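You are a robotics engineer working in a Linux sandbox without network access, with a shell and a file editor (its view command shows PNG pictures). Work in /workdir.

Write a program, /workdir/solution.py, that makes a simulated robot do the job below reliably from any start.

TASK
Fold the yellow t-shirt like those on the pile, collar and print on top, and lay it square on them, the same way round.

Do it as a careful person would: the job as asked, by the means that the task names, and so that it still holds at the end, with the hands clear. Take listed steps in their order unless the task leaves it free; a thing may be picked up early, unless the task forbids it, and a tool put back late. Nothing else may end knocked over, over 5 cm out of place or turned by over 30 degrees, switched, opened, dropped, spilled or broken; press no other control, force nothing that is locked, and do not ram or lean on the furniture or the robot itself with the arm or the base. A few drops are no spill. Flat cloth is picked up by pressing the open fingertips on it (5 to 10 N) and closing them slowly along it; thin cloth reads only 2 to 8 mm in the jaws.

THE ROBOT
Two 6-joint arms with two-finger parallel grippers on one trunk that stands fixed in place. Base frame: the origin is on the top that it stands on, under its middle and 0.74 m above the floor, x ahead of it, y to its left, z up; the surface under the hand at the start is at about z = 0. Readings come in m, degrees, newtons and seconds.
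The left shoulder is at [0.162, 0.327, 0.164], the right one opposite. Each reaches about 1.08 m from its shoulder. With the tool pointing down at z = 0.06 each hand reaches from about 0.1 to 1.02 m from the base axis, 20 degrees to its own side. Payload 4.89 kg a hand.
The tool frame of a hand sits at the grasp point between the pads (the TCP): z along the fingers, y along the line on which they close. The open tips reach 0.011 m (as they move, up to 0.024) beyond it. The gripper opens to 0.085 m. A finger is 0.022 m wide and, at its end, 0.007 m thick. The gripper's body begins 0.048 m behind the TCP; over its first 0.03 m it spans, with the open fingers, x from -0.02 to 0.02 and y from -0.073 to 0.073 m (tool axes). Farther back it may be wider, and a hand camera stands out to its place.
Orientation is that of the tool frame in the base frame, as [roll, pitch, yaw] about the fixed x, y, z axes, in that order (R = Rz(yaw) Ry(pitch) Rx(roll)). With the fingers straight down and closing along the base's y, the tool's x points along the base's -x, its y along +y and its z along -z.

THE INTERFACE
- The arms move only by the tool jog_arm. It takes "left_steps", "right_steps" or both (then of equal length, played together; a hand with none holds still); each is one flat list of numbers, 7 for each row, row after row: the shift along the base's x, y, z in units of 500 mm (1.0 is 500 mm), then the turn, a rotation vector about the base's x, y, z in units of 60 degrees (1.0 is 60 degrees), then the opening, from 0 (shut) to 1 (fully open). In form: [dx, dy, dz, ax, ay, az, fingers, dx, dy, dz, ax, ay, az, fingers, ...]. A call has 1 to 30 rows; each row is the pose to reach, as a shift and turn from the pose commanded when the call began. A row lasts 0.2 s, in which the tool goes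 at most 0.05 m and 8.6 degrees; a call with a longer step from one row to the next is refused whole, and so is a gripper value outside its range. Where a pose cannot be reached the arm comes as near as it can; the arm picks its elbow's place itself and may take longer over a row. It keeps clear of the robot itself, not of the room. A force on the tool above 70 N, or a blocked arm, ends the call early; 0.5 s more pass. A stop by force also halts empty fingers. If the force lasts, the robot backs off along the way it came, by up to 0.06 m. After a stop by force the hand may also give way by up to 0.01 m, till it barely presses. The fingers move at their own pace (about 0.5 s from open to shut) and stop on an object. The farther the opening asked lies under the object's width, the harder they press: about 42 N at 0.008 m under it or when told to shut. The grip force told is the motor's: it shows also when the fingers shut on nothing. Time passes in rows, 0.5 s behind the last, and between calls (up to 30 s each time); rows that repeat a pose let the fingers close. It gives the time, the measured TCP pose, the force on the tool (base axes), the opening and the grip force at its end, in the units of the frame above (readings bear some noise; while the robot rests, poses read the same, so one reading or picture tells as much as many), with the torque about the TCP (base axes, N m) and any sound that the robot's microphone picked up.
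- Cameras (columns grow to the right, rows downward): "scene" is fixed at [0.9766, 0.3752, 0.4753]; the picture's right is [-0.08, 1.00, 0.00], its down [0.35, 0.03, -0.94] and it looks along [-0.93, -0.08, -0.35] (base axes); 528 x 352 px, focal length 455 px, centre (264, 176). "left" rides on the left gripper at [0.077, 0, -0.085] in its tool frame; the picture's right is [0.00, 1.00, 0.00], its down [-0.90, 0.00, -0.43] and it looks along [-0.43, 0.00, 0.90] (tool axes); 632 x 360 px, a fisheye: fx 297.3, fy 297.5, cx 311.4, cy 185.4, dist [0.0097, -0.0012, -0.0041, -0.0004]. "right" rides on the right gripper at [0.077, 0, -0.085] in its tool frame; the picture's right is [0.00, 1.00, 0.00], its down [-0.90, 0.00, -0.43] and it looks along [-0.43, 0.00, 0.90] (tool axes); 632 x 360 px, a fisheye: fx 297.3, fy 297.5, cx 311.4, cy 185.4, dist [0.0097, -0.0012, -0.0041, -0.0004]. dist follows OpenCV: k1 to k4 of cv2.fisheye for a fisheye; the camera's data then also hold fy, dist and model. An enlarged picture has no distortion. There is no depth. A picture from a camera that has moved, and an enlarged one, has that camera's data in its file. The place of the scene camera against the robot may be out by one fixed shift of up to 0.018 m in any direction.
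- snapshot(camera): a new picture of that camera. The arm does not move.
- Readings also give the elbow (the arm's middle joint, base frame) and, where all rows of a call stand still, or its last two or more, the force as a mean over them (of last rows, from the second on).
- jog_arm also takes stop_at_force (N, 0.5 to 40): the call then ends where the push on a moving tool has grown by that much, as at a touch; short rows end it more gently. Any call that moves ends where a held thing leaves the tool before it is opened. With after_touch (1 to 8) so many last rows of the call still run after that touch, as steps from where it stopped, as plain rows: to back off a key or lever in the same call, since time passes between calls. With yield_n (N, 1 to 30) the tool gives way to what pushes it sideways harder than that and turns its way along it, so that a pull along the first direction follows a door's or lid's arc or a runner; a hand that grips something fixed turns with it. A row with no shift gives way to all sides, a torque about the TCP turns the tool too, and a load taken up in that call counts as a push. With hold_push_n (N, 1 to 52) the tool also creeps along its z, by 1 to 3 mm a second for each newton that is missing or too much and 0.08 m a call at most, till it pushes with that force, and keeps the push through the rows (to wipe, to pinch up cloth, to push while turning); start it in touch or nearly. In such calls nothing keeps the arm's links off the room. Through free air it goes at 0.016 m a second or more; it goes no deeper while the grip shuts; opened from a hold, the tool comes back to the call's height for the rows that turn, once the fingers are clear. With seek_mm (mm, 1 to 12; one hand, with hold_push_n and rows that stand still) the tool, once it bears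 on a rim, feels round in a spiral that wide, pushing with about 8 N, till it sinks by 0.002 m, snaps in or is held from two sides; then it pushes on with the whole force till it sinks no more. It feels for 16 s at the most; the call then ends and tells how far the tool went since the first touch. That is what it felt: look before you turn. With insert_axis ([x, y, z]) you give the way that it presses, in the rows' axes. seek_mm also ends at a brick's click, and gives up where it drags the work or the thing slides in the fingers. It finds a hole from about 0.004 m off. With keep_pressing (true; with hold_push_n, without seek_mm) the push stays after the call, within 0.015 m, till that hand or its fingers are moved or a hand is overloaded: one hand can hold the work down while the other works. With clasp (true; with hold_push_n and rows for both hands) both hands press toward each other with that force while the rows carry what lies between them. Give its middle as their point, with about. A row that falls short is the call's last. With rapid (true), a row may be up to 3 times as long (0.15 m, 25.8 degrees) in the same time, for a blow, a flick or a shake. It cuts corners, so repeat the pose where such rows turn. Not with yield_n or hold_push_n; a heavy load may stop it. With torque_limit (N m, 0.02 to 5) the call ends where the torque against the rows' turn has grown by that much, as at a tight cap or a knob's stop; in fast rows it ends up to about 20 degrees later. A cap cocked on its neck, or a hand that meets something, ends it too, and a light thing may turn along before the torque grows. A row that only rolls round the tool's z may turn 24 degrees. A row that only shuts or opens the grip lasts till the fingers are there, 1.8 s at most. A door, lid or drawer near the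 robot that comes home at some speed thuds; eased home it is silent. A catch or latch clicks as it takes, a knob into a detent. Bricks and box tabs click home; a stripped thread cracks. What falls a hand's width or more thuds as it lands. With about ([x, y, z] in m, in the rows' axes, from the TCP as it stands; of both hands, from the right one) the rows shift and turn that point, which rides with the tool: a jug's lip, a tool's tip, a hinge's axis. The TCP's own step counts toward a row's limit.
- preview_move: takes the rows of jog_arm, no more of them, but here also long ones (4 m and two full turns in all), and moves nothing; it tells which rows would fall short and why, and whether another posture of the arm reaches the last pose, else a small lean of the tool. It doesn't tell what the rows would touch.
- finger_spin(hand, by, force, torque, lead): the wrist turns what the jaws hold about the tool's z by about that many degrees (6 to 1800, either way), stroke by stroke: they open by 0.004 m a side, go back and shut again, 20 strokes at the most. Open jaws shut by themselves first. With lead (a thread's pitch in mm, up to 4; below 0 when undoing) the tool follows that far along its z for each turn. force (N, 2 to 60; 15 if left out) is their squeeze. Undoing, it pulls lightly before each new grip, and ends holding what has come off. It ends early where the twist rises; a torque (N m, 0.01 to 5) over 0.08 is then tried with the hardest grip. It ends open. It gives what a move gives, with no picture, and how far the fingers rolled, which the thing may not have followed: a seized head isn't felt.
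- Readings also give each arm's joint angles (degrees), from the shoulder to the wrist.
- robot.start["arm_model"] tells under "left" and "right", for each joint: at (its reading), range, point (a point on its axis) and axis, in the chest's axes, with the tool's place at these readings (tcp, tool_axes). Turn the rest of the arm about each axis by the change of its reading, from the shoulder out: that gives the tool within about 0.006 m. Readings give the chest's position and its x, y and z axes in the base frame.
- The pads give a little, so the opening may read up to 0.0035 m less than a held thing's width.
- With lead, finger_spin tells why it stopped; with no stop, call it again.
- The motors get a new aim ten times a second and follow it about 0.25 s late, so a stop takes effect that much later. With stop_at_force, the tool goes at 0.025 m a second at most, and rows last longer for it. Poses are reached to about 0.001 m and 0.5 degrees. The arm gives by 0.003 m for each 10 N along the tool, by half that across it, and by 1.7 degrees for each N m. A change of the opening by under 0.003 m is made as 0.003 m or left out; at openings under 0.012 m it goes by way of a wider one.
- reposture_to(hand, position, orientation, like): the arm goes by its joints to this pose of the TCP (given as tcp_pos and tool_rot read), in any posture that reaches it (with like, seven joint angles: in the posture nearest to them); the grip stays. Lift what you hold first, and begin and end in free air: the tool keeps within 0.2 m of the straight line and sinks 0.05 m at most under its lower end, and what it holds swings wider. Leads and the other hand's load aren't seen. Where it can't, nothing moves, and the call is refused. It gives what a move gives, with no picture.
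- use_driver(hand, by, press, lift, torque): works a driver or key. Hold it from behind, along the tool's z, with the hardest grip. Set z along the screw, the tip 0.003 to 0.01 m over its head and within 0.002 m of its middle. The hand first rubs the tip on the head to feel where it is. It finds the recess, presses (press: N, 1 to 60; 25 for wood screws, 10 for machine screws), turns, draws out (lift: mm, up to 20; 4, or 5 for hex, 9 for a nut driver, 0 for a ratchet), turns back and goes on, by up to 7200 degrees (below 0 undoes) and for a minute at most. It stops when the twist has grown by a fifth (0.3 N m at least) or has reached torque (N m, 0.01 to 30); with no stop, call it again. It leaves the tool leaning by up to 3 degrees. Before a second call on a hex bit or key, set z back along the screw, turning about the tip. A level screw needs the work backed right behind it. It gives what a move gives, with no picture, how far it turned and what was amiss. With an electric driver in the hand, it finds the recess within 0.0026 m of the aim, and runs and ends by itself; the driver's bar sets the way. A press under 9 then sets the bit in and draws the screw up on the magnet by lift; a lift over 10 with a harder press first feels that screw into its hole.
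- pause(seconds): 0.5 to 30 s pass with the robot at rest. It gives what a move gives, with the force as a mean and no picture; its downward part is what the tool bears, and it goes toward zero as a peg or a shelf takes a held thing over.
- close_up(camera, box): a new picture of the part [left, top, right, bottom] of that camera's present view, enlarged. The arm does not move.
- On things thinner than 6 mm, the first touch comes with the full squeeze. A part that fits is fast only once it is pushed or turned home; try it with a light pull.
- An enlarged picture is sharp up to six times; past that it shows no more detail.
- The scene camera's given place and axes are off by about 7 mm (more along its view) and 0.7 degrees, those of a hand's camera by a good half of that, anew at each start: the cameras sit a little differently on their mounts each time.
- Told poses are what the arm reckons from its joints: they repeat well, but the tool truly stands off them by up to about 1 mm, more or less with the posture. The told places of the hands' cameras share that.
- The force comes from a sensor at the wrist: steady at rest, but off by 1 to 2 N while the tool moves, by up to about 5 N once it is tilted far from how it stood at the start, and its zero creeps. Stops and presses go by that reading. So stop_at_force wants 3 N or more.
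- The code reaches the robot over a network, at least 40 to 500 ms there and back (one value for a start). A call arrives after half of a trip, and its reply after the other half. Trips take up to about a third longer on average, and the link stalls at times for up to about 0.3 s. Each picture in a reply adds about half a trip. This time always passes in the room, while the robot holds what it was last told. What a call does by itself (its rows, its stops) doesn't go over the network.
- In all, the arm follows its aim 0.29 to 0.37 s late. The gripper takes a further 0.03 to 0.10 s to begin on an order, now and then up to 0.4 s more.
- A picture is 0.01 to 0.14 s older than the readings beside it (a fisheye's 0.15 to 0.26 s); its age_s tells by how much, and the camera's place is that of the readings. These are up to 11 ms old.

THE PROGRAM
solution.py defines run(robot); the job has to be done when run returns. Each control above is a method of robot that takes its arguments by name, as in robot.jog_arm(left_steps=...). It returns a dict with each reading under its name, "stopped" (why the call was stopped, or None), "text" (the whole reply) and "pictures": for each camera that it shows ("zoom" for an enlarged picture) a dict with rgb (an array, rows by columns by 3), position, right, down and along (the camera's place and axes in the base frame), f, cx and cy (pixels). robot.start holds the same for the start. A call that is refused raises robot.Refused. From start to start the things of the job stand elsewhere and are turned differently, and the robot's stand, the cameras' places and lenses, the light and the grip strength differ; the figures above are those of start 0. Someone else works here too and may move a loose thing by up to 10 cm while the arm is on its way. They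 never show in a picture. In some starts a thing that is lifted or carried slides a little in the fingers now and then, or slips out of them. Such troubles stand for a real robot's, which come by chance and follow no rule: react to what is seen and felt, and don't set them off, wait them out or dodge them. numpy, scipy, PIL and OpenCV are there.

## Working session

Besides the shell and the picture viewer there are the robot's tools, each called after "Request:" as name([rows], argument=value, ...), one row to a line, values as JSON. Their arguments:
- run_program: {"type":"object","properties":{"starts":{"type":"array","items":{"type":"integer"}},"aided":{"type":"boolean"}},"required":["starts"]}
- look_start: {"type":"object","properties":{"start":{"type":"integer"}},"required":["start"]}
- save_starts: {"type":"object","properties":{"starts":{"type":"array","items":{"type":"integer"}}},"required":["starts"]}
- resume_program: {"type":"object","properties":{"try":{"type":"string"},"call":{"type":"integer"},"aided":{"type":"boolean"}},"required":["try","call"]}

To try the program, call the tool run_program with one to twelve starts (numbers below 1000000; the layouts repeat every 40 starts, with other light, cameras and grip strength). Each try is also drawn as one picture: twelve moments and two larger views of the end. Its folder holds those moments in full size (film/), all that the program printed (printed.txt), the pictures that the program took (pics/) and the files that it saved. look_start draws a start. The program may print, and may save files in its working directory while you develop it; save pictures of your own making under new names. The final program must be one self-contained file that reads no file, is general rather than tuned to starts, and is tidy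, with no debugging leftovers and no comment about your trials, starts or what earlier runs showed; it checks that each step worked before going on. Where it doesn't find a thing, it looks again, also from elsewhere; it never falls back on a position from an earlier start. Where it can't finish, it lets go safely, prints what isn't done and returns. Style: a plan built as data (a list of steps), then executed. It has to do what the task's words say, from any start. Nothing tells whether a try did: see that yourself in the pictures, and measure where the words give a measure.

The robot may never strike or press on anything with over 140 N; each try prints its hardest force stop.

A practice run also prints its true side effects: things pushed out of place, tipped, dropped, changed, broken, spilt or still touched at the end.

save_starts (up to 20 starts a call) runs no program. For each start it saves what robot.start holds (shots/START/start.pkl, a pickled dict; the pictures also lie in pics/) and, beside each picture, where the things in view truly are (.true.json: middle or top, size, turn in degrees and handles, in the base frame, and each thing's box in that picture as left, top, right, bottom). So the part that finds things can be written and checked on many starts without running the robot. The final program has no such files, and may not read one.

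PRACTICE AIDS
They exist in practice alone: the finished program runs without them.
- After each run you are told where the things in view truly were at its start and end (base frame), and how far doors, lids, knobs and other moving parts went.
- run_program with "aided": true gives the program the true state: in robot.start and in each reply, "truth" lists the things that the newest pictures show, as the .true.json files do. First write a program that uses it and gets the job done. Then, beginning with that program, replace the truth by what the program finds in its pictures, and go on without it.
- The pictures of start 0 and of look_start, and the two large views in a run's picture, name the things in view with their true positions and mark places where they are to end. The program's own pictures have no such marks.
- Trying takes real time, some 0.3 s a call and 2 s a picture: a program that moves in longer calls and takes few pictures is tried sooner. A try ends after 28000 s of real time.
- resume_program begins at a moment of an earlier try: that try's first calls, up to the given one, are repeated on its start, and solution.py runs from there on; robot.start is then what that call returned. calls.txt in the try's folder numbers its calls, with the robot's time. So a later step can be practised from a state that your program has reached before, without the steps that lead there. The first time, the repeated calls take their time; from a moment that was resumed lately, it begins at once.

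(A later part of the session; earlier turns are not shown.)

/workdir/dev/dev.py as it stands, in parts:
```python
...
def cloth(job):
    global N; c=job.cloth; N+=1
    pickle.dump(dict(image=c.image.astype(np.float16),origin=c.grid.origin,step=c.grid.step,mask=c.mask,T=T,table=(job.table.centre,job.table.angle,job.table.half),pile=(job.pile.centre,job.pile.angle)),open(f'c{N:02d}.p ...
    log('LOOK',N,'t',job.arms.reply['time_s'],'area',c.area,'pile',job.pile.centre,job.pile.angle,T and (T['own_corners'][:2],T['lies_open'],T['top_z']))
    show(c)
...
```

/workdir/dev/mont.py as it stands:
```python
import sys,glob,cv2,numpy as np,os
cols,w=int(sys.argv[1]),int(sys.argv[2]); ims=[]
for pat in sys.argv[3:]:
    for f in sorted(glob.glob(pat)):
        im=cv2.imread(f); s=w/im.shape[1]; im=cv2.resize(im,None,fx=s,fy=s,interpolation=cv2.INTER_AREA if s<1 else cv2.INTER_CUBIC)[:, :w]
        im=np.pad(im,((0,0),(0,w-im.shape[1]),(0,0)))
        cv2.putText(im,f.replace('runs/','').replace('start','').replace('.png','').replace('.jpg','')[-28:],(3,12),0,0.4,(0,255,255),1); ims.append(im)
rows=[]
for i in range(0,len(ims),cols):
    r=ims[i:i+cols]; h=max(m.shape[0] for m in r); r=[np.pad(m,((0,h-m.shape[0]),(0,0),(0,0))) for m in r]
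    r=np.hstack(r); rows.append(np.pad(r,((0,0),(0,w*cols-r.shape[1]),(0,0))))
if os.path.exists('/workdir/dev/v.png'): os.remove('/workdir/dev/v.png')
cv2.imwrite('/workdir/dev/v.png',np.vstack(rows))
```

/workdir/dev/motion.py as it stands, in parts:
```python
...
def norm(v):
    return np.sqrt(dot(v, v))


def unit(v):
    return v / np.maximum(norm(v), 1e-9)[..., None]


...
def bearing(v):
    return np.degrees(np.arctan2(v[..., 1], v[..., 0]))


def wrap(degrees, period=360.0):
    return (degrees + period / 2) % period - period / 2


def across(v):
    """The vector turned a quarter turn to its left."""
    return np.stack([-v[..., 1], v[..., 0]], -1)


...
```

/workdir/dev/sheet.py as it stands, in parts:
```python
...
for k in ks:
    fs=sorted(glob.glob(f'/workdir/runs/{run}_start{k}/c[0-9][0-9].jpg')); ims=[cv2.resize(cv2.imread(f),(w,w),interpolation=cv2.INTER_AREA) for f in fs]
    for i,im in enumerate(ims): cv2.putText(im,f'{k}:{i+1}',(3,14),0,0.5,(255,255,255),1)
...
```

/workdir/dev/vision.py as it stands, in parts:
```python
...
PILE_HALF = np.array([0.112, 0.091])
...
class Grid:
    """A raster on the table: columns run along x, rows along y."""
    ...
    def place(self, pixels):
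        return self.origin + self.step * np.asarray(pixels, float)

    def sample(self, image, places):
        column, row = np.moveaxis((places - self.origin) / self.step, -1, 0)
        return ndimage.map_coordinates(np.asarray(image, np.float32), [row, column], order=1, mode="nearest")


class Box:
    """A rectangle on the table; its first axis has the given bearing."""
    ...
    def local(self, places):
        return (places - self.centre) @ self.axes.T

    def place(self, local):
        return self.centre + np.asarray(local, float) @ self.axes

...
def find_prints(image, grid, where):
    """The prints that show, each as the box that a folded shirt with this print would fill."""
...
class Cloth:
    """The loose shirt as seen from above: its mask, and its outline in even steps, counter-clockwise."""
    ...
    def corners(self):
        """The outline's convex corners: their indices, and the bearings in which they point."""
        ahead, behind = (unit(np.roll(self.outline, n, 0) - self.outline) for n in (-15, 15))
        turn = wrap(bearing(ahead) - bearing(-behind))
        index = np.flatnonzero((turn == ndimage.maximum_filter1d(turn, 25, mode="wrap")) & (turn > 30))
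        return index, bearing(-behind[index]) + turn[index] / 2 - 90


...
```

View /workdir/dev/v.png

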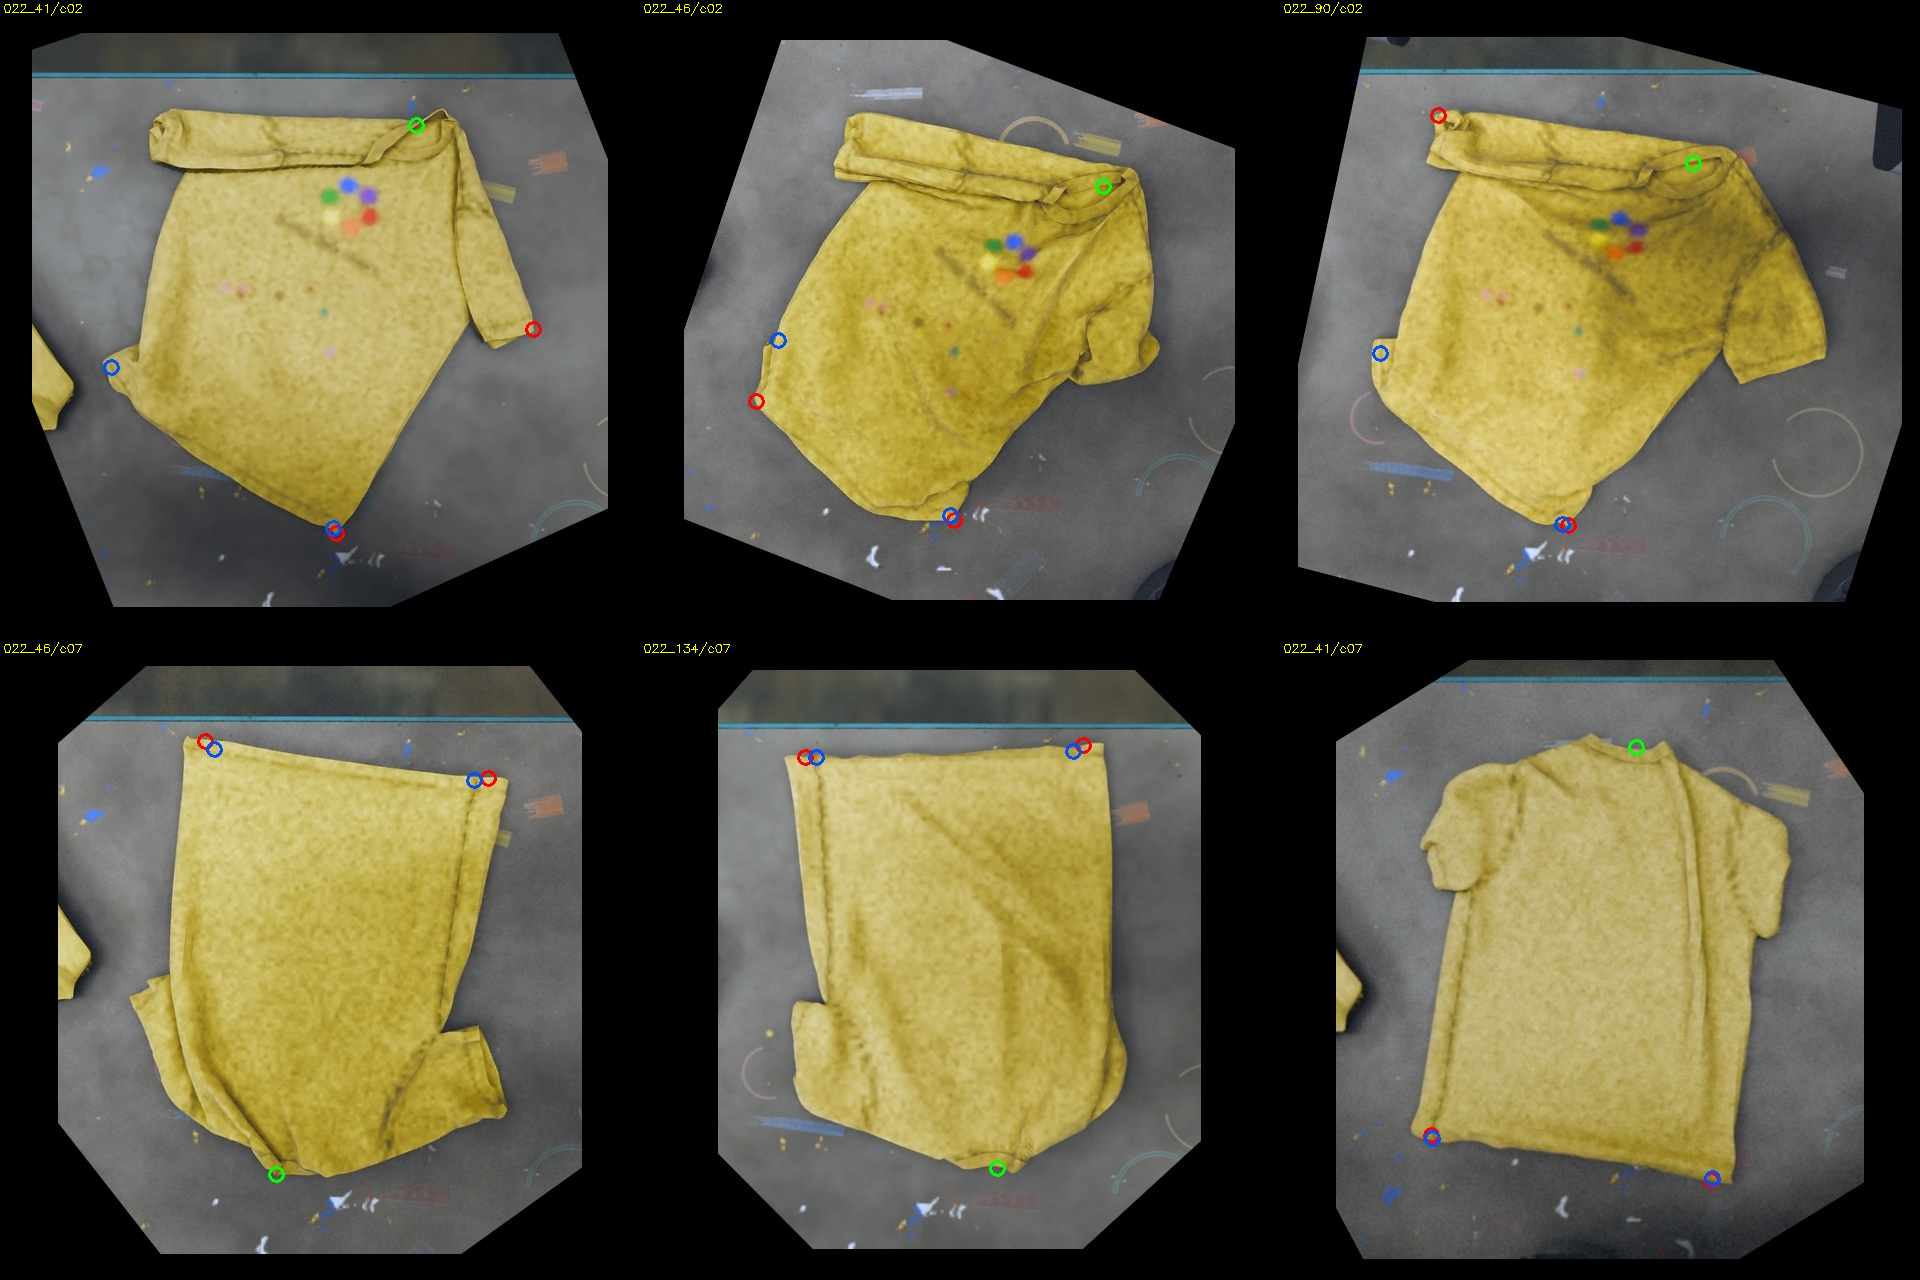

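```bash
cd /workdir/dev; cat > data.py <<'E'
import glob,pickle
from job import *
def load(f):
    d=pickle.load(open(f,'rb')); h,w=d['mask'].shape; g=Grid(d['origin']+np.array([w,h])*d['step']/2,np.array([w-0.01,h-0.01])*d['step']/2,d['step']); g.origin=d['origin']; g.points=g.place(np.stack(np.meshgrid(np.arange(w),np.arange(h)),-1))
    c=Cloth(d['image'].astype(np.float32),g,d['mask']); c.T=d['T']; c.table=Box(*d['table']); c.pile=Box(*d['pile'],PILE_HALF); c.name=f.split('start')[1].replace('/c0',':').replace('/c',':')[:-4]; return c
def each(*pats):
    for p in pats:
        for f in sorted(glob.glob('/workdir/runs/'+p)): yield load(f)
def tile(c,w,marks=(),text='',lines=(),S=600):
    im=np.clip(c.image*105,0,255).astype(np.uint8); px=lambda p:((np.array(p)[...,:2]-c.grid.origin)/c.grid.step).astype(np.int32)
    for p,col in marks: cv2.circle(im,tuple(px(p).tolist()),8,col,3)
    for p,col in lines: cv2.polylines(im,[px(p)],True,col,2)
    m=(c.outline.min(0)+c.outline.max(0))/2; o=px(m)-S//2; im=cv2.warpAffine(im,np.float32([[1,0,-o[0]],[0,1,-o[1]]]),(S,S))
    im=cv2.resize(np.ascontiguousarray(im.transpose(1,0,2)[::-1,::-1,::-1]),(w,w),interpolation=cv2.INTER_AREA); cv2.putText(im,c.name+' '+text,(2,12),0,0.42,(255,255,255),1); return im
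def sheet(ims,n):
    ims=ims+[ims[0]*0]*(-len(ims)%n); cv2.imwrite('/workdir/dev/v.png',np.vstack([np.hstack(ims[i:i+n]) for i in range(0,len(ims),n)]))
E
cat > t9.py <<'E'
from data import *
cs=[c for c in each('022_start87/c0[5678].pkl','022_start131/c0[78].pkl','022_start43/c0[678].pkl','022_start90/c0[578].pkl','022_start41/c0[5].pkl')]
g=Grid((0.22,0),np.array([0.28,0.28]),0.001); acc=0
for c in cs:
    idx,_=c.corners(); P=c.outline[idx]; H=P[norm(P[:,None]-np.array(c.T['own_corners'])[:2,:2]).argmin(0)]; o=H.mean(0); n=across(unit(H[1]-H[0])); n*=np.sign(dot(n,c.centre-o))
    b=Box(o,bearing(n),(0,0)); m=c.grid.sample(c.mask,b.place(g.points)); acc=acc+m+m[::-1]
    pr=find_prints(c.image,c.grid,c.mask)
    print(c.name,round(norm(H[1]-H[0]),3),'neck',b.local(np.array(c.T['neck'][:2])),'top',b.local(c.outline)[:,0].max().round(3),[(b.local(p.centre),round(wrap(p.angle-b.angle))) for p in pr])
acc/=2*len(cs)
for x in np.arange(0,0.46,0.02): col=acc[:,int((x+0.06)/0.001)]; print(round(x,2),[(col>t).sum()/2000 for t in (0.9,0.5,0.1)],end='; ')
E
python3 t9.py
```

```text
87:5 0.318 neck [ 0.418 -0.011] top 0.435 [(array([ 0.313, -0.009]), -1)]
87:6 0.318 neck [ 0.411 -0.008] top 0.422 [(array([ 0.302, -0.007]), 1)]
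87:7 0.32 neck [ 0.405 -0.003] top 0.421 [(array([ 0.301, -0.002]), 1)]
87:8 0.322 neck [ 0.403 -0.005] top 0.418 [(array([ 0.298, -0.004]), 0)]
131:7 0.317 neck [0.425 0.008] top 0.432 [(array([0.313, 0.009]), 2)]
131:8 0.32 neck [0.418 0.006] top 0.428 [(array([0.308, 0.008]), 3)]
43:6 0.313 neck [ 0.42  -0.023] top 0.425 [(array([ 0.304, -0.016]), -1)]
43:7 0.316 neck [ 0.417 -0.02 ] top 0.425 [(array([ 0.304, -0.016]), -2)]
43:8 0.32 neck [ 0.413 -0.019] top 0.421 [(array([ 0.3  , -0.018]), 0)]
90:5 0.316 neck [ 0.422 -0.018] top 0.427 [(array([ 0.308, -0.011]), -1)]
90:7 0.295 neck [ 0.423 -0.009] top 0.425 [(array([ 0.299, -0.012]), 1)]
90:8 0.314 neck [ 0.412 -0.008] top 0.416 [(array([ 0.291, -0.017]), 1)]
41:5 0.274 neck [ 0.428 -0.005] top 0.438 []
0.0 [np.float64(0.024), np.float64(0.159), np.float64(0.161)]; 0.02 [np.float64(0.154), np.float64(0.159), np.float64(0.164)]; 0.04 [np.float64(0.15), np.float64(0.158), np.float64(0.164)]; 0.06 [np.float64(0.143), np.float64(0.159), np.float64(0.163)]; 0.08 [np.float64(0.144), np.float64(0.159), np.float64(0.164)]; 0.1 [np.float64(0.144), np.float64(0.159), np.float64(0.165)]; 0.12 [np.float64(0.143), np.float64(0.158), np.float64(0.166)]; 0.14 [np.float64(0.142), np.float64(0.158), np.float64(0.167)]; 0.16 [np.float64(0.143), np.float64(0.159), np.float64(0.167)]; 0.18 [np.float64(0.144), np.float64(0.159), np.float64(0.168)]; 0.2 [np.float64(0.145), np.float64(0.16), np.float64(0.169)]; 0.22 [np.float64(0.145), np.float64(0.161), np.float64(0.171)]; 0.24 [np.float64(0.148), np.float64(0.166), np.float64(0.186)]; 0.26 [np.float64(0.156), np.float64(0.184), np.float64(0.206)]; 0.28 [np.float64(0.169), np.float64(0.188), np.float64(0.207)]; 0.3 [np.float64(0.178), np.float64(0.195), np.float64(0.206)]; 0.32 [np.float64(0.175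), np.float64(0.189), np.float64(0.202)]; 0.34 [np.float64(0.165), np.float64(0.179), np.float64(0.196)]; 0.36 [np.float64(0.133), np.float64(0.165), np.float64(0.187)]; 0.38 [np.float64(0.108), np.float64(0.133), np.float64(0.152)]; 0.4 [np.float64(0.072), np.float64(0.094), np.float64(0.107)]; 0.42 [np.float64(0.0), np.float64(0.0), np.float64(0.074)]; 0.44 [np.float64(0.0), np.float64(0.0), np.float64(0.0)]; 
```

```bash
cd /workdir/dev; cat > shirt.py <<'E'
from vision import *

# ---------------------------------------------------------------- the shirt's shape
# Half the width of the flat shirt, by distance from its hem.
PROFILE = np.array([(0, 0.159), (0.08, 0.159), (0.16, 0.159), (0.23, 0.162), (0.26, 0.186), (0.3, 0.197),
                    (0.34, 0.182), (0.38, 0.133), (0.425, 0.05)])
SHIRT_LENGTH, PRINT_FROM_HEM = 0.425, 0.305
PATTERN_GRID = Grid((0.2, 0), np.array([0.4, 0.36]), 0.008)
PATTERN = (abs(PATTERN_GRID.points[..., Y]) < np.interp(PATTERN_GRID.points[..., X], *PROFILE.T, left=-1, right=-1))


class Hem:
    """Two corners of the outline taken for the hem, and how well the cloth then fits a flat shirt."""

    def __init__(self, cloth, corners, facings, prints):
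        self.corners, self.facings = corners, facings
        self.width = norm(corners[1] - corners[0])
        self.frame = Box(corners.mean(0), bearing(corners[1] - corners[0]) + 90, (0, 0))
        self.fit = self.likeness = 0.0
        for shear in np.arange(-0.3, 0.31, 0.06):
            local = PATTERN_GRID.points + PATTERN_GRID.points[..., :1] * (0, shear)
            wrong = abs(cloth.grid.sample(cloth.mask, self.frame.place(local)) - PATTERN)
            weights = np.clip(1.6 - abs(local[..., X]) / 0.25, 0.3, None)
            self.fit = max(self.fit, 1 - wrong.sum() / PATTERN.sum() - 0.2 * abs(shear))
            self.likeness = max(self.likeness, 1 - (wrong * weights).sum() / weights[PATTERN].sum() - 0.2 * abs(shear))
        self.likeness -= abs(self.width - 2 * PROFILE[0, 1])
        for box in prints:
            off = norm(self.frame.local(box.centre) - (PRINT_FROM_HEM, 0)) + abs(wrap(box.angle - self.frame.angle)) / 400
            self.likeness += max(0.25 - 1.3 * off, -0.25)


def find_hems(cloth, prints):
    """Every pair of corners that could be the hem, the likeliest first."""
    index, facings = cloth.corners()
    corners, hems = cloth.outline[index], []
    for i, j in product(range(len(index)), repeat=2):
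        chord, arc = norm(corners[j] - corners[i]), (index[j] - index[i]) % len(cloth.outline) * cloth.STEP
        if 0.17 < chord < 0.36 and arc < 1.35 * chord:
            hems.append(Hem(cloth, corners[[i, j]], facings[[i, j]], prints))
    return sorted(hems, key=lambda hem: -hem.likeness)
E
cat > t9.py <<'E'
from data import *
from shirt import *
import sys
ims=[]
for c in each(*sys.argv[1:]):
    if c.area<0.04: continue
    pr=find_prints(c.image,c.grid,c.mask); H=find_hems(c,pr); T=np.array(c.T['own_corners'])[:2,:2]
    err=lambda h:norm(h.corners[:,None]-T).min(0).max()
    if not H: ims.append(tile(c,240,text='none')); continue
    h=H[0]; good=[x for x in H if err(x)<0.06]; bad=[x for x in H if err(x)>=0.06]
    if h.fit>0.8 and err(h)<0.05: print(c.name,'%.2f/%.2f'%(h.fit,h.likeness),end='; '); continue
    ims.append(tile(c,240,[(p,(255,0,0)) for p in h.corners]+[(p,(0,80,255)) for p in T],'%.2f g%.2f b%.2f %s'%(h.fit,good[0].likeness if good else -1,bad[0].likeness if bad else -1,'P'*len(pr))))
sheet(ims,8)
E
python3 t9.py '022_*/c*.pkl'
```

```text
131:7 0.95/1.17; 131:8 0.96/1.20; 134:6 0.90/0.92; 134:7 0.88/0.91; 134:8 0.89/0.92; 41:4 0.85/0.80; 41:5 0.91/0.85; 41:6 0.94/0.96; 41:7 0.93/0.94; 41:8 0.91/0.93; 43:6 0.96/1.19; 43:7 0.94/1.17; 43:8 0.94/1.18; 44:5 0.84/1.02; 44:6 0.90/1.14; 44:7 0.89/1.13; 46:5 0.80/0.80; 46:6 0.88/0.88; 46:7 0.90/0.91; 46:8 0.90/0.90; 87:5 0.94/1.19; 87:6 0.94/1.20; 87:7 0.96/1.20; 87:8 0.95/1.19; 88:7 0.92/1.15; 88:8 0.93/1.17; 89:2 0.83/0.75; 90:5 0.93/1.18; 90:7 0.93/1.13; 90:8 0.90/1.12; 
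```

View /workdir/dev/v.png

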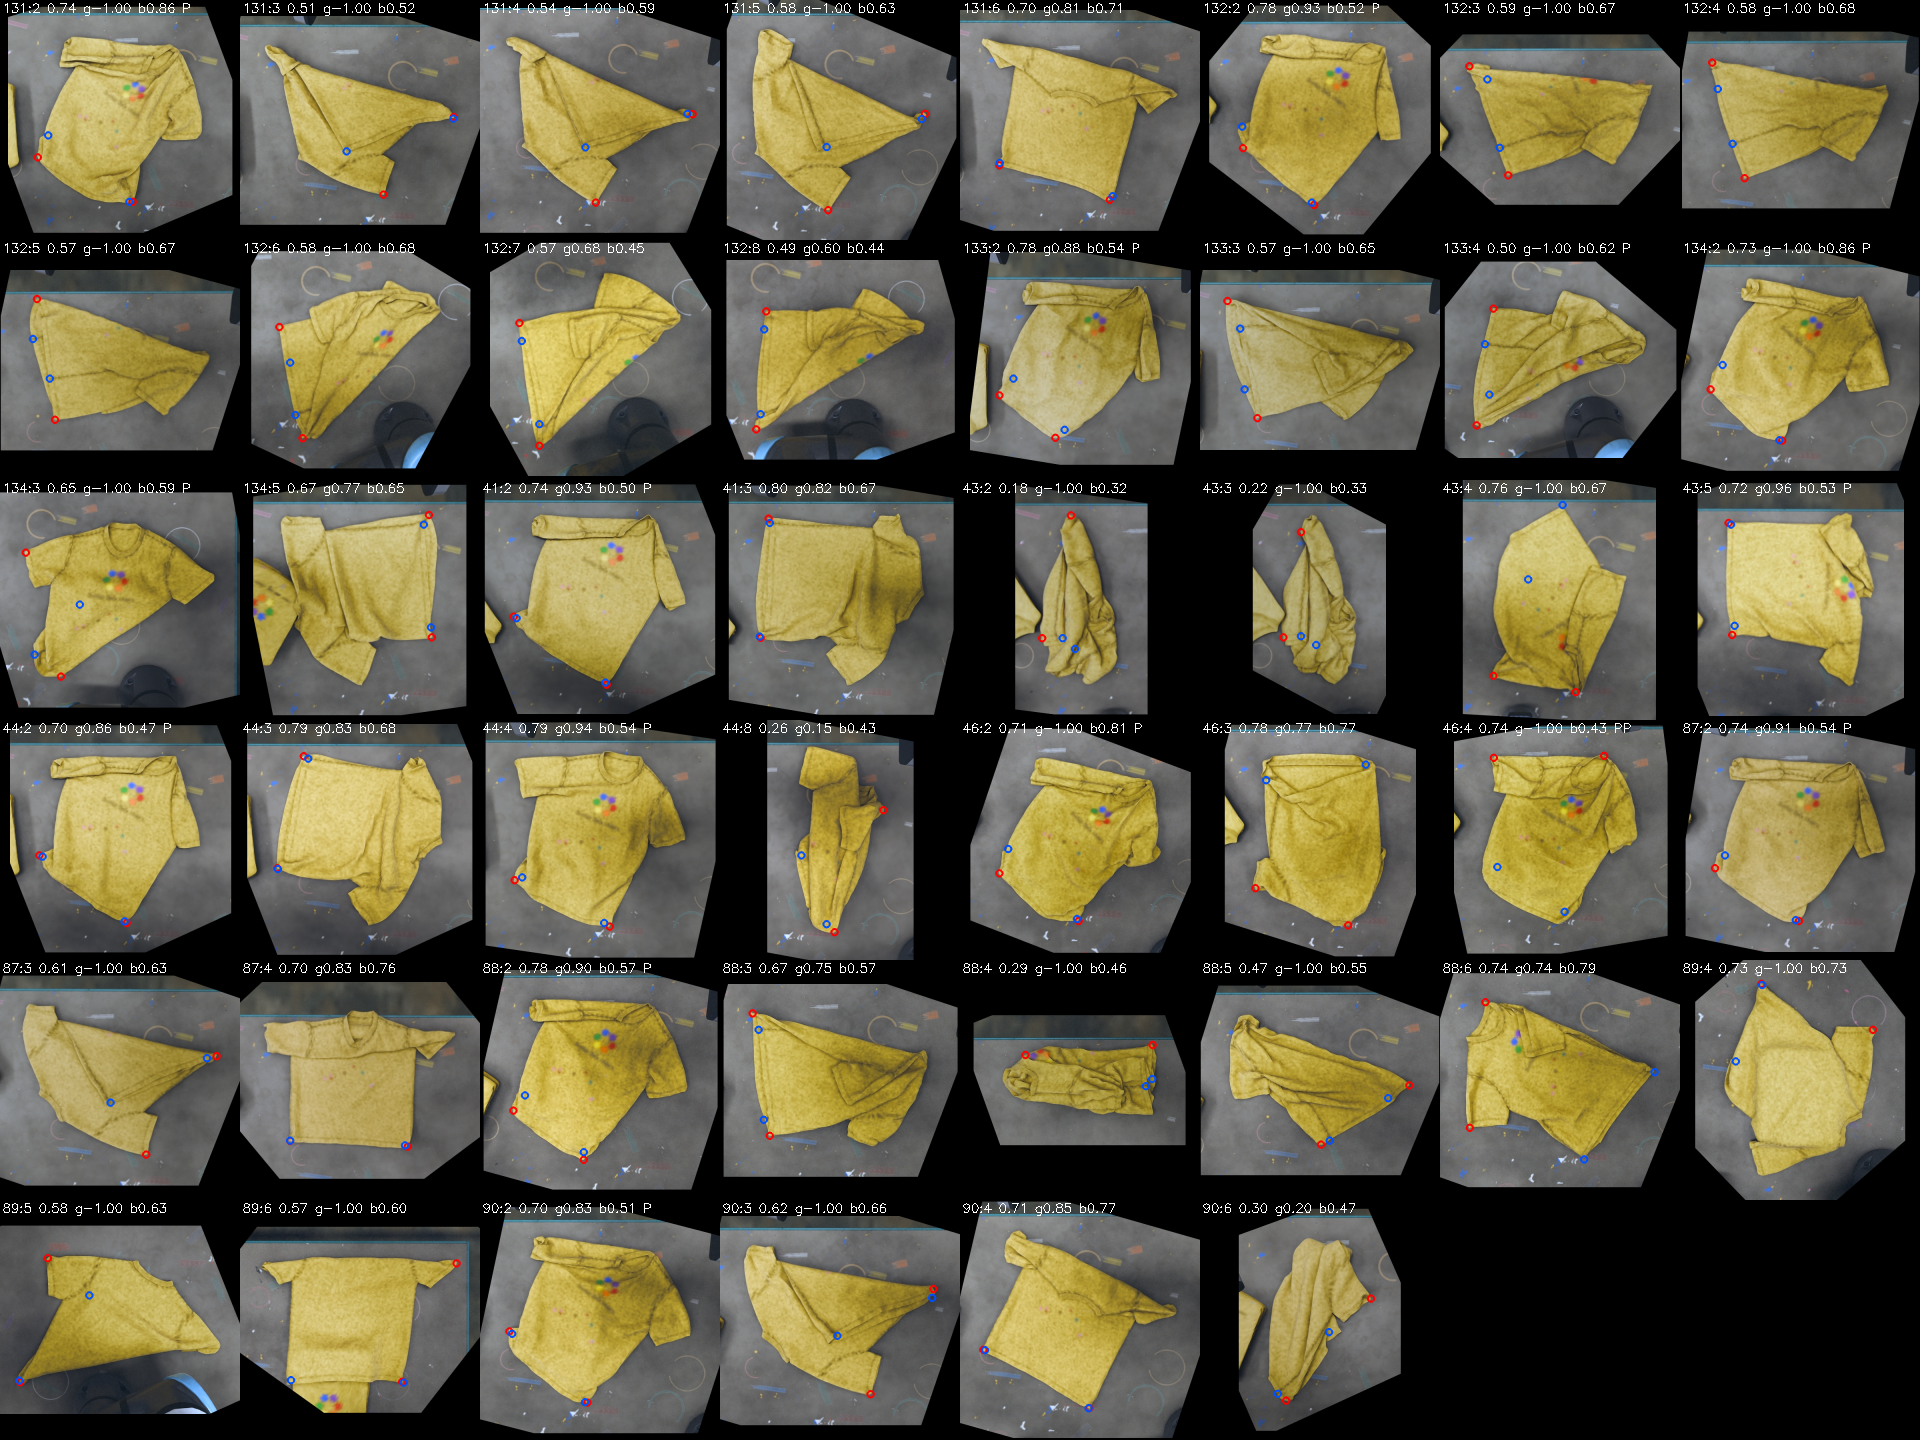

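```bash
cd /workdir/dev; cat t2.py t3.py; sed -n 1,77p x.py | cut -c1-220 | grep -n 'def ' ; cat side.py
```

```text
import pickle,glob,re,collections,sys; sys.path.insert(0,'dev')
from kin import *
from lib import Rot
D=sum([pickle.load(open(f,'rb')) for f in glob.glob('runs/010_*/prev.pkl')],[])
for d in D[::320]:
    for h in SIDE: print(h,posture(h,d[0][h][0],d[0][h][1])[2].round(1),d[0][h][2])
stop=collections.defaultdict(list); free=collections.defaultdict(lambda:1)
for st,h,P,R,g,txt in D:
    o='left' if h=='right' else 'right'; P0,R0=st[h][:2]; rv=Rot.from_matrix(R@R0.T).as_rotvec(); L=np.linalg.norm(P-P0)
    m=re.search(r'row 1: (.*?); short by ([\d.]+) m',txt); f=1-float(m[2])/L if m else 1
    t=np.linspace(0,f,25); Ps=P0+t[:,None]*(P-P0); Rs=Rot.from_rotvec(t[:,None]*rv).as_matrix()@R0
    a,b,q,re_=posture(h,Ps,Rs,1.0); c,e,_,_=posture(o,*st[o][:2],1.0)
    G={}
    X=gap(a[:,:,None],b[:,:,None],c[None,None],e[None,None])-RAD[:,None]-RAD[None]
    S=gap(a[:,:,None],b[:,:,None],a[:,None],b[:,None])-RAD[:,None]-RAD[None]
    Q=gap(a,b,np.array([0,0,0.]),np.array([0,0,1.]))-RAD
    for i in range(11):
        G[('pole',NAMES[i])]=Q[:,i]
        for j in range(11):
            G[('other',NAMES[i],NAMES[j])]=X[:,i,j]
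            if i>=5 and j<=2 or i>=8 and j==4: G[('self',NAMES[i],NAMES[j])]=S[:,i,j]
    if m:
        kind=m[1]; ks=[k for k in G if (k[0]=='other')==('other' in kind)]
        k=min(ks,key=lambda k:G[k][-1])
        if 'meet' in kind: stop[(kind[-9:],)+k].append(G[k][-1])
        else: stop[kind].append(q[-1].round())
    for k in G: free[k]=min(free[k],G[k].min())
for k,v in sorted(stop.items(),key=lambda kv:str(kv[0])):
    if isinstance(k,tuple): print(k,len(v),np.round(np.percentile(v,[0,25,50,75,100]),3))
    else: print(k,len(v),v[:4])
print('----')
import itertools
rows=[];paths=[]
for st,h,P,R,g,txt in D:
    P0,R0=st[h][:2]; rv=Rot.from_matrix(R@R0.T).as_rotvec(); L=np.linalg.norm(P-P0)
    m=re.search(r'row 1: (.*?); short by ([\d.]+) m',txt); f=1-float(m[2])/L if m else 1
    t=np.linspace(0,f,25); Ps=P0+t[:,None]*(P-P0); Rs=Rot.from_rotvec(t[:,None]*rv).as_matrix()@R0
    a,b,q,re_=posture(h,Ps,Rs,1.0)
    if m and 'body' in m[1]:
        Q=gap(a[-1],b[-1],np.array([0,0,0.]),np.array([0,0,1.]))-RAD
        S=gap(a[-1,5:,None],b[-1,5:,None],a[-1,None,:3],b[-1,None,:3])-RAD[5:,None]-RAD[None,:3]
        if S.min()>0.055: rows.append((NAMES[Q.argmin()],h,b[-1,Q.argmin()].round(2),q[-1].round(),Q.min().round(3),S.min().round(3)))
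for r in rows[::3]: print(*r)
import sys,time; sys.path.insert(0,'/workdir/dev')
from stroke import *
np.set_printoptions(precision=2,suppress=True,linewidth=160)
def half():
    m=pinch_marks(np.array([[0.298,0.228],[0.44,0.226]]),np.array([90.,90]))
    m+=turn_over_marks(m[-1],0.173,0.02); m+=release_marks(m[-1],np.array([-90.,-90])); return np.array(m)
def carry(pile,cdir,edge=np.array([[0.30,0.022],[0.44,0.022]]),f=90.,L=0.19,top=0.042,lean=40):
    m=pinch_marks(edge,np.array([f,f])); h=m[-1]; inn=-heading(f)
    for t in np.radians([20,45,70,90]): m.append(mark(h[:,:2]+inn*L*(1-np.cos(t)),L*np.sin(t),f))
    c=heading(cdir); mid=m[-1][:,:2].mean(0); off=h[:,:2]-h[:,:2].mean(0); half_=dot(off,across(heading(f))); turn=wrap(cdir-f)
    end=pile-c*(0.112-0.025); start=end+c*(L+0.015); hi=top+L+0.05
    for s in np.linspace(0,1,6):
        g=f+turn*s; m.append(mark(mid+(start-mid)*s+half_[:,None]*across(heading(g)),hi,g))
    g=f+turn; o=half_[:,None]*across(c)
    for t in np.radians([0,15,30,45,60,75,90]):
        m.append(mark(start+(end-start)*np.sin(t)+o,top+0.008+(L+0.005)*np.cos(t)*(1-0.1*np.sin(t)),g,lean*t/np.pi*2,free=48 if t<1.2 else 36))
    m+=release_marks(m[-1],np.array([g+180,g+180])); return np.array(m)
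if __name__=='__main__':
  for st in (half(),carry(np.array([0.354,0.438]),168)):
    t=time.time(); W=ways_to_do(st); print(time.time()-t,[(round(w[0],2),w[1],clearance(w[2]).min().round(3)) for w in W])
    f=W[0][2]; print(np.c_[f[:,0,:6],f[:,1,:6],margins(f)*100][::3])
def zfold(pile,cdir,edge=np.array([[0.297,-0.185],[0.447,-0.185]]),f=-90.,L=0.38,top=0.042,depth=0.03):
    m=pinch_marks(edge,np.array([f,f]),depth=depth); h=m[-1]; inn=-heading(f)
    for t in np.radians([15,30,50,70,90]): m.append(mark(h[:,:2]+inn*L*0.9*(1-np.cos(t)),L*np.sin(t),f))
    c=heading(cdir); mid=m[-1][:,:2].mean(0); off=h[:,:2]-h[:,:2].mean(0); half_=dot(off,across(heading(f))); turn=wrap(cdir+180-f)
    start=pile+c*0.09; hi=top+L+0.04
    for s in np.linspace(0,1,5):
        g=f+turn*s; m.append(mark(mid+(start-mid)*s+half_[:,None]*across(heading(g)),hi,g))
    g=f+turn; o=half_[:,None]*across(heading(g))
    for s,z in [(0.09,L+0.015),(0.07,L-0.005),(0.0,L-0.05),(-0.07,L-0.115),(-0.135,0.19)]: m.append(mark(pile+c*s+o,top+z,g))
    for t in np.radians([0,20,40,60,75,90]):
        m.append(mark(pile+c*(-0.113+0.175*np.sin(t))+o,top+0.012+0.165*np.cos(t),g,35*t/np.pi*2,free=48 if t<1.2 else 36))
    m+=release_marks(m[-1],np.array([g+180,g+180])); return np.array(m)
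5:def fr(pts,z,yaw,g,pitch=0,roll=0):
7:def check(frames,tag=''):
10:def pinch(a,pts,ins,yaw,depth=0.028,out=0.008,dz=0.0005,slide=0.0,who=(0,1),idle=None):
13:    def at(g,z=None):
22:def let_go(a,outs,w=0.03,dz=0.003,who=(0,1),keep=0.5):
29:def look(a,name,home=HOME,cam='right',c=(0.33,-0.04),half=150):
41:def fold_over(a,dirs,r,land=0.006,high=0.75,loss=0.008,step=0.025,who=(0,1)):
50:def one(a,h,poses,step=0.03,idle=None):
57:def tip_pose(tip,yaw,roll,g):
59:def release(a,h,out,w=0.025):
62:def look2(a,name,home,cam,c,half=150):
71:def do(a,st,pauses=(),step=0.03):
import cv2,numpy as np,glob,sys
ims=[cv2.resize(cv2.imread(f)[160:290,160:360],None,fx=2.6,fy=2.6,interpolation=cv2.INTER_CUBIC) for p in sys.argv[1:] for f in sorted(glob.glob(p))]
cv2.imwrite('dev/v.png',np.hstack(ims))
```

```bash
cd /workdir; sed -n 10,28p dev/x.py; sed -n 41,49p dev/x.py; cat runs/012_start400/solution.py; ls runs/012_start400 runs/018*; python3 dev/mont.py 4 480 'runs/012_start400/*.jpg' 'runs/012_start400/l*.png' 'runs/018*/*.jpg'
```

```text
def pinch(a,pts,ins,yaw,depth=0.028,out=0.008,dz=0.0005,slide=0.0,who=(0,1),idle=None):
    # pts on the edge; inner finger lands depth inside it
    pts=np.array(pts,float); ins=np.array(ins,float); w=depth+out; g0=w/JAW_SPAN
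    def at(g,z=None):
        inner=depth-slide*(1-g/g0)
        f=fr(pts+ins*(inner-g*JAW_SPAN/2),tip_reach(g)+dz if z is None else z,yaw,g)
        for h in (0,1):
            if h not in who: f[h]=idle[h]
        return f
    check([a.frame,at(g0,0.14),at(g0)],'pinch')
    a.move([at(g0,0.14),at(g0,0.06)],0.09); a.resync()
    a.move([at(g0,0.035),at(g0)]+[at(g) for g in np.linspace(g0,0,6)[1:]]+[at(0)])
def let_go(a,outs,w=0.03,dz=0.003,who=(0,1),keep=0.5):
    f0=a.frame.copy(); fs=[]
    for g,z,k in [(0,dz,0),(w/JAW_SPAN/2,dz,0.5),(w/JAW_SPAN,dz,1),(w/JAW_SPAN,dz+0.004,1.3),(w/JAW_SPAN,dz+0.02,1.6),(w/JAW_SPAN,dz+0.06,1.6),(w/JAW_SPAN,dz+0.11,1.6)]:
        f=f0.copy()
        for h in who: f[h,:2]+=np.array(outs[h])*w*keep*k; f[h,Z]=tip_reach(g)+z; f[h,GRIP]=g
        fs.append(f)
    a.move(fs)
def fold_over(a,dirs,r,land=0.006,high=0.75,loss=0.008,step=0.025,who=(0,1)):
    # r: distance of each pinch from the fold line
    f0=a.frame.copy(); fs=[]; r=np.array(r)
    for t in np.radians([20,45,70,90,110,135,160,180]):
        f=f0.copy()
        for h in who:
            f[h,:2]+=np.array(dirs[h])*(r[h]-loss/2)*(1-np.cos(t)); f[h,Z]=0.0238+high*r[h]*np.sin(t)+land*t/np.pi
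        fs.append(f)
    check([f0]+fs,'fold'); a.move(fs,step)
import sys,os; sys.path.insert(0,'/workdir/dev')
from x import *
def run(robot):
    a=Arms(robot); H=np.array([[0.42,0.35,0.52,0,-20,0,1],[0.42,-0.04,0.52,0,-20,0,1.]])
    d=0.022
    pinch(a,[[0.197,0.185],[0.162,-0.105]],[[1,0],[1,0]],[-90,90],depth=d,out=0.007)
    fold_over(a,[[1,0],[1,0]],[0.359-0.088-0.197-d,0.371-0.088-0.162-d]); let_go(a,[[1,0],[1,0]],dz=0.006)
    look(a,'a',home=H)
    pinch(a,[[0.518,0.18],[0.556,-0.095]],[[-1,0],[-1,0]],[-90,90],depth=d,out=0.004)
    fold_over(a,[[-1,0],[-1,0]],[0.518-0.359-0.088-d,0.556-0.371-0.088-d]); let_go(a,[[-1,0],[-1,0]],dz=0.006)
    look(a,'b',home=H)
runs/012_start400:
a.pkl
a.png
b.pkl
b.png
calls.txt
film
film.png
pics
printed.txt
solution.py

runs/018_start400:
a.pkl
a.png
b.pkl
b.png
calls.txt
film
film.png
pics
printed.txt
solution.pyTraceback (most recent call last):
  File "/workdir/dev/mont.py", line 13, in <module>
    cv2.imwrite('/workdir/dev/v.png',np.vstack(rows))
                                     ~~~~~~~~~^^^^^^
    return _nx.concatenate(arrs, 0, dtype=dtype, casting=casting)
           ~~~~~~~~~~~~~~~^^^^^^^^^^^^^^^^^^^^^^^^^^^^^^^^^^^^^^^
ValueError: need at least one array to concatenate
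```

```bash
cd /workdir; python3 dev/mont.py 4 480 'runs/012_start400/[ab].png' 'runs/018*/[ab].png'
```

```text
(no output)
```

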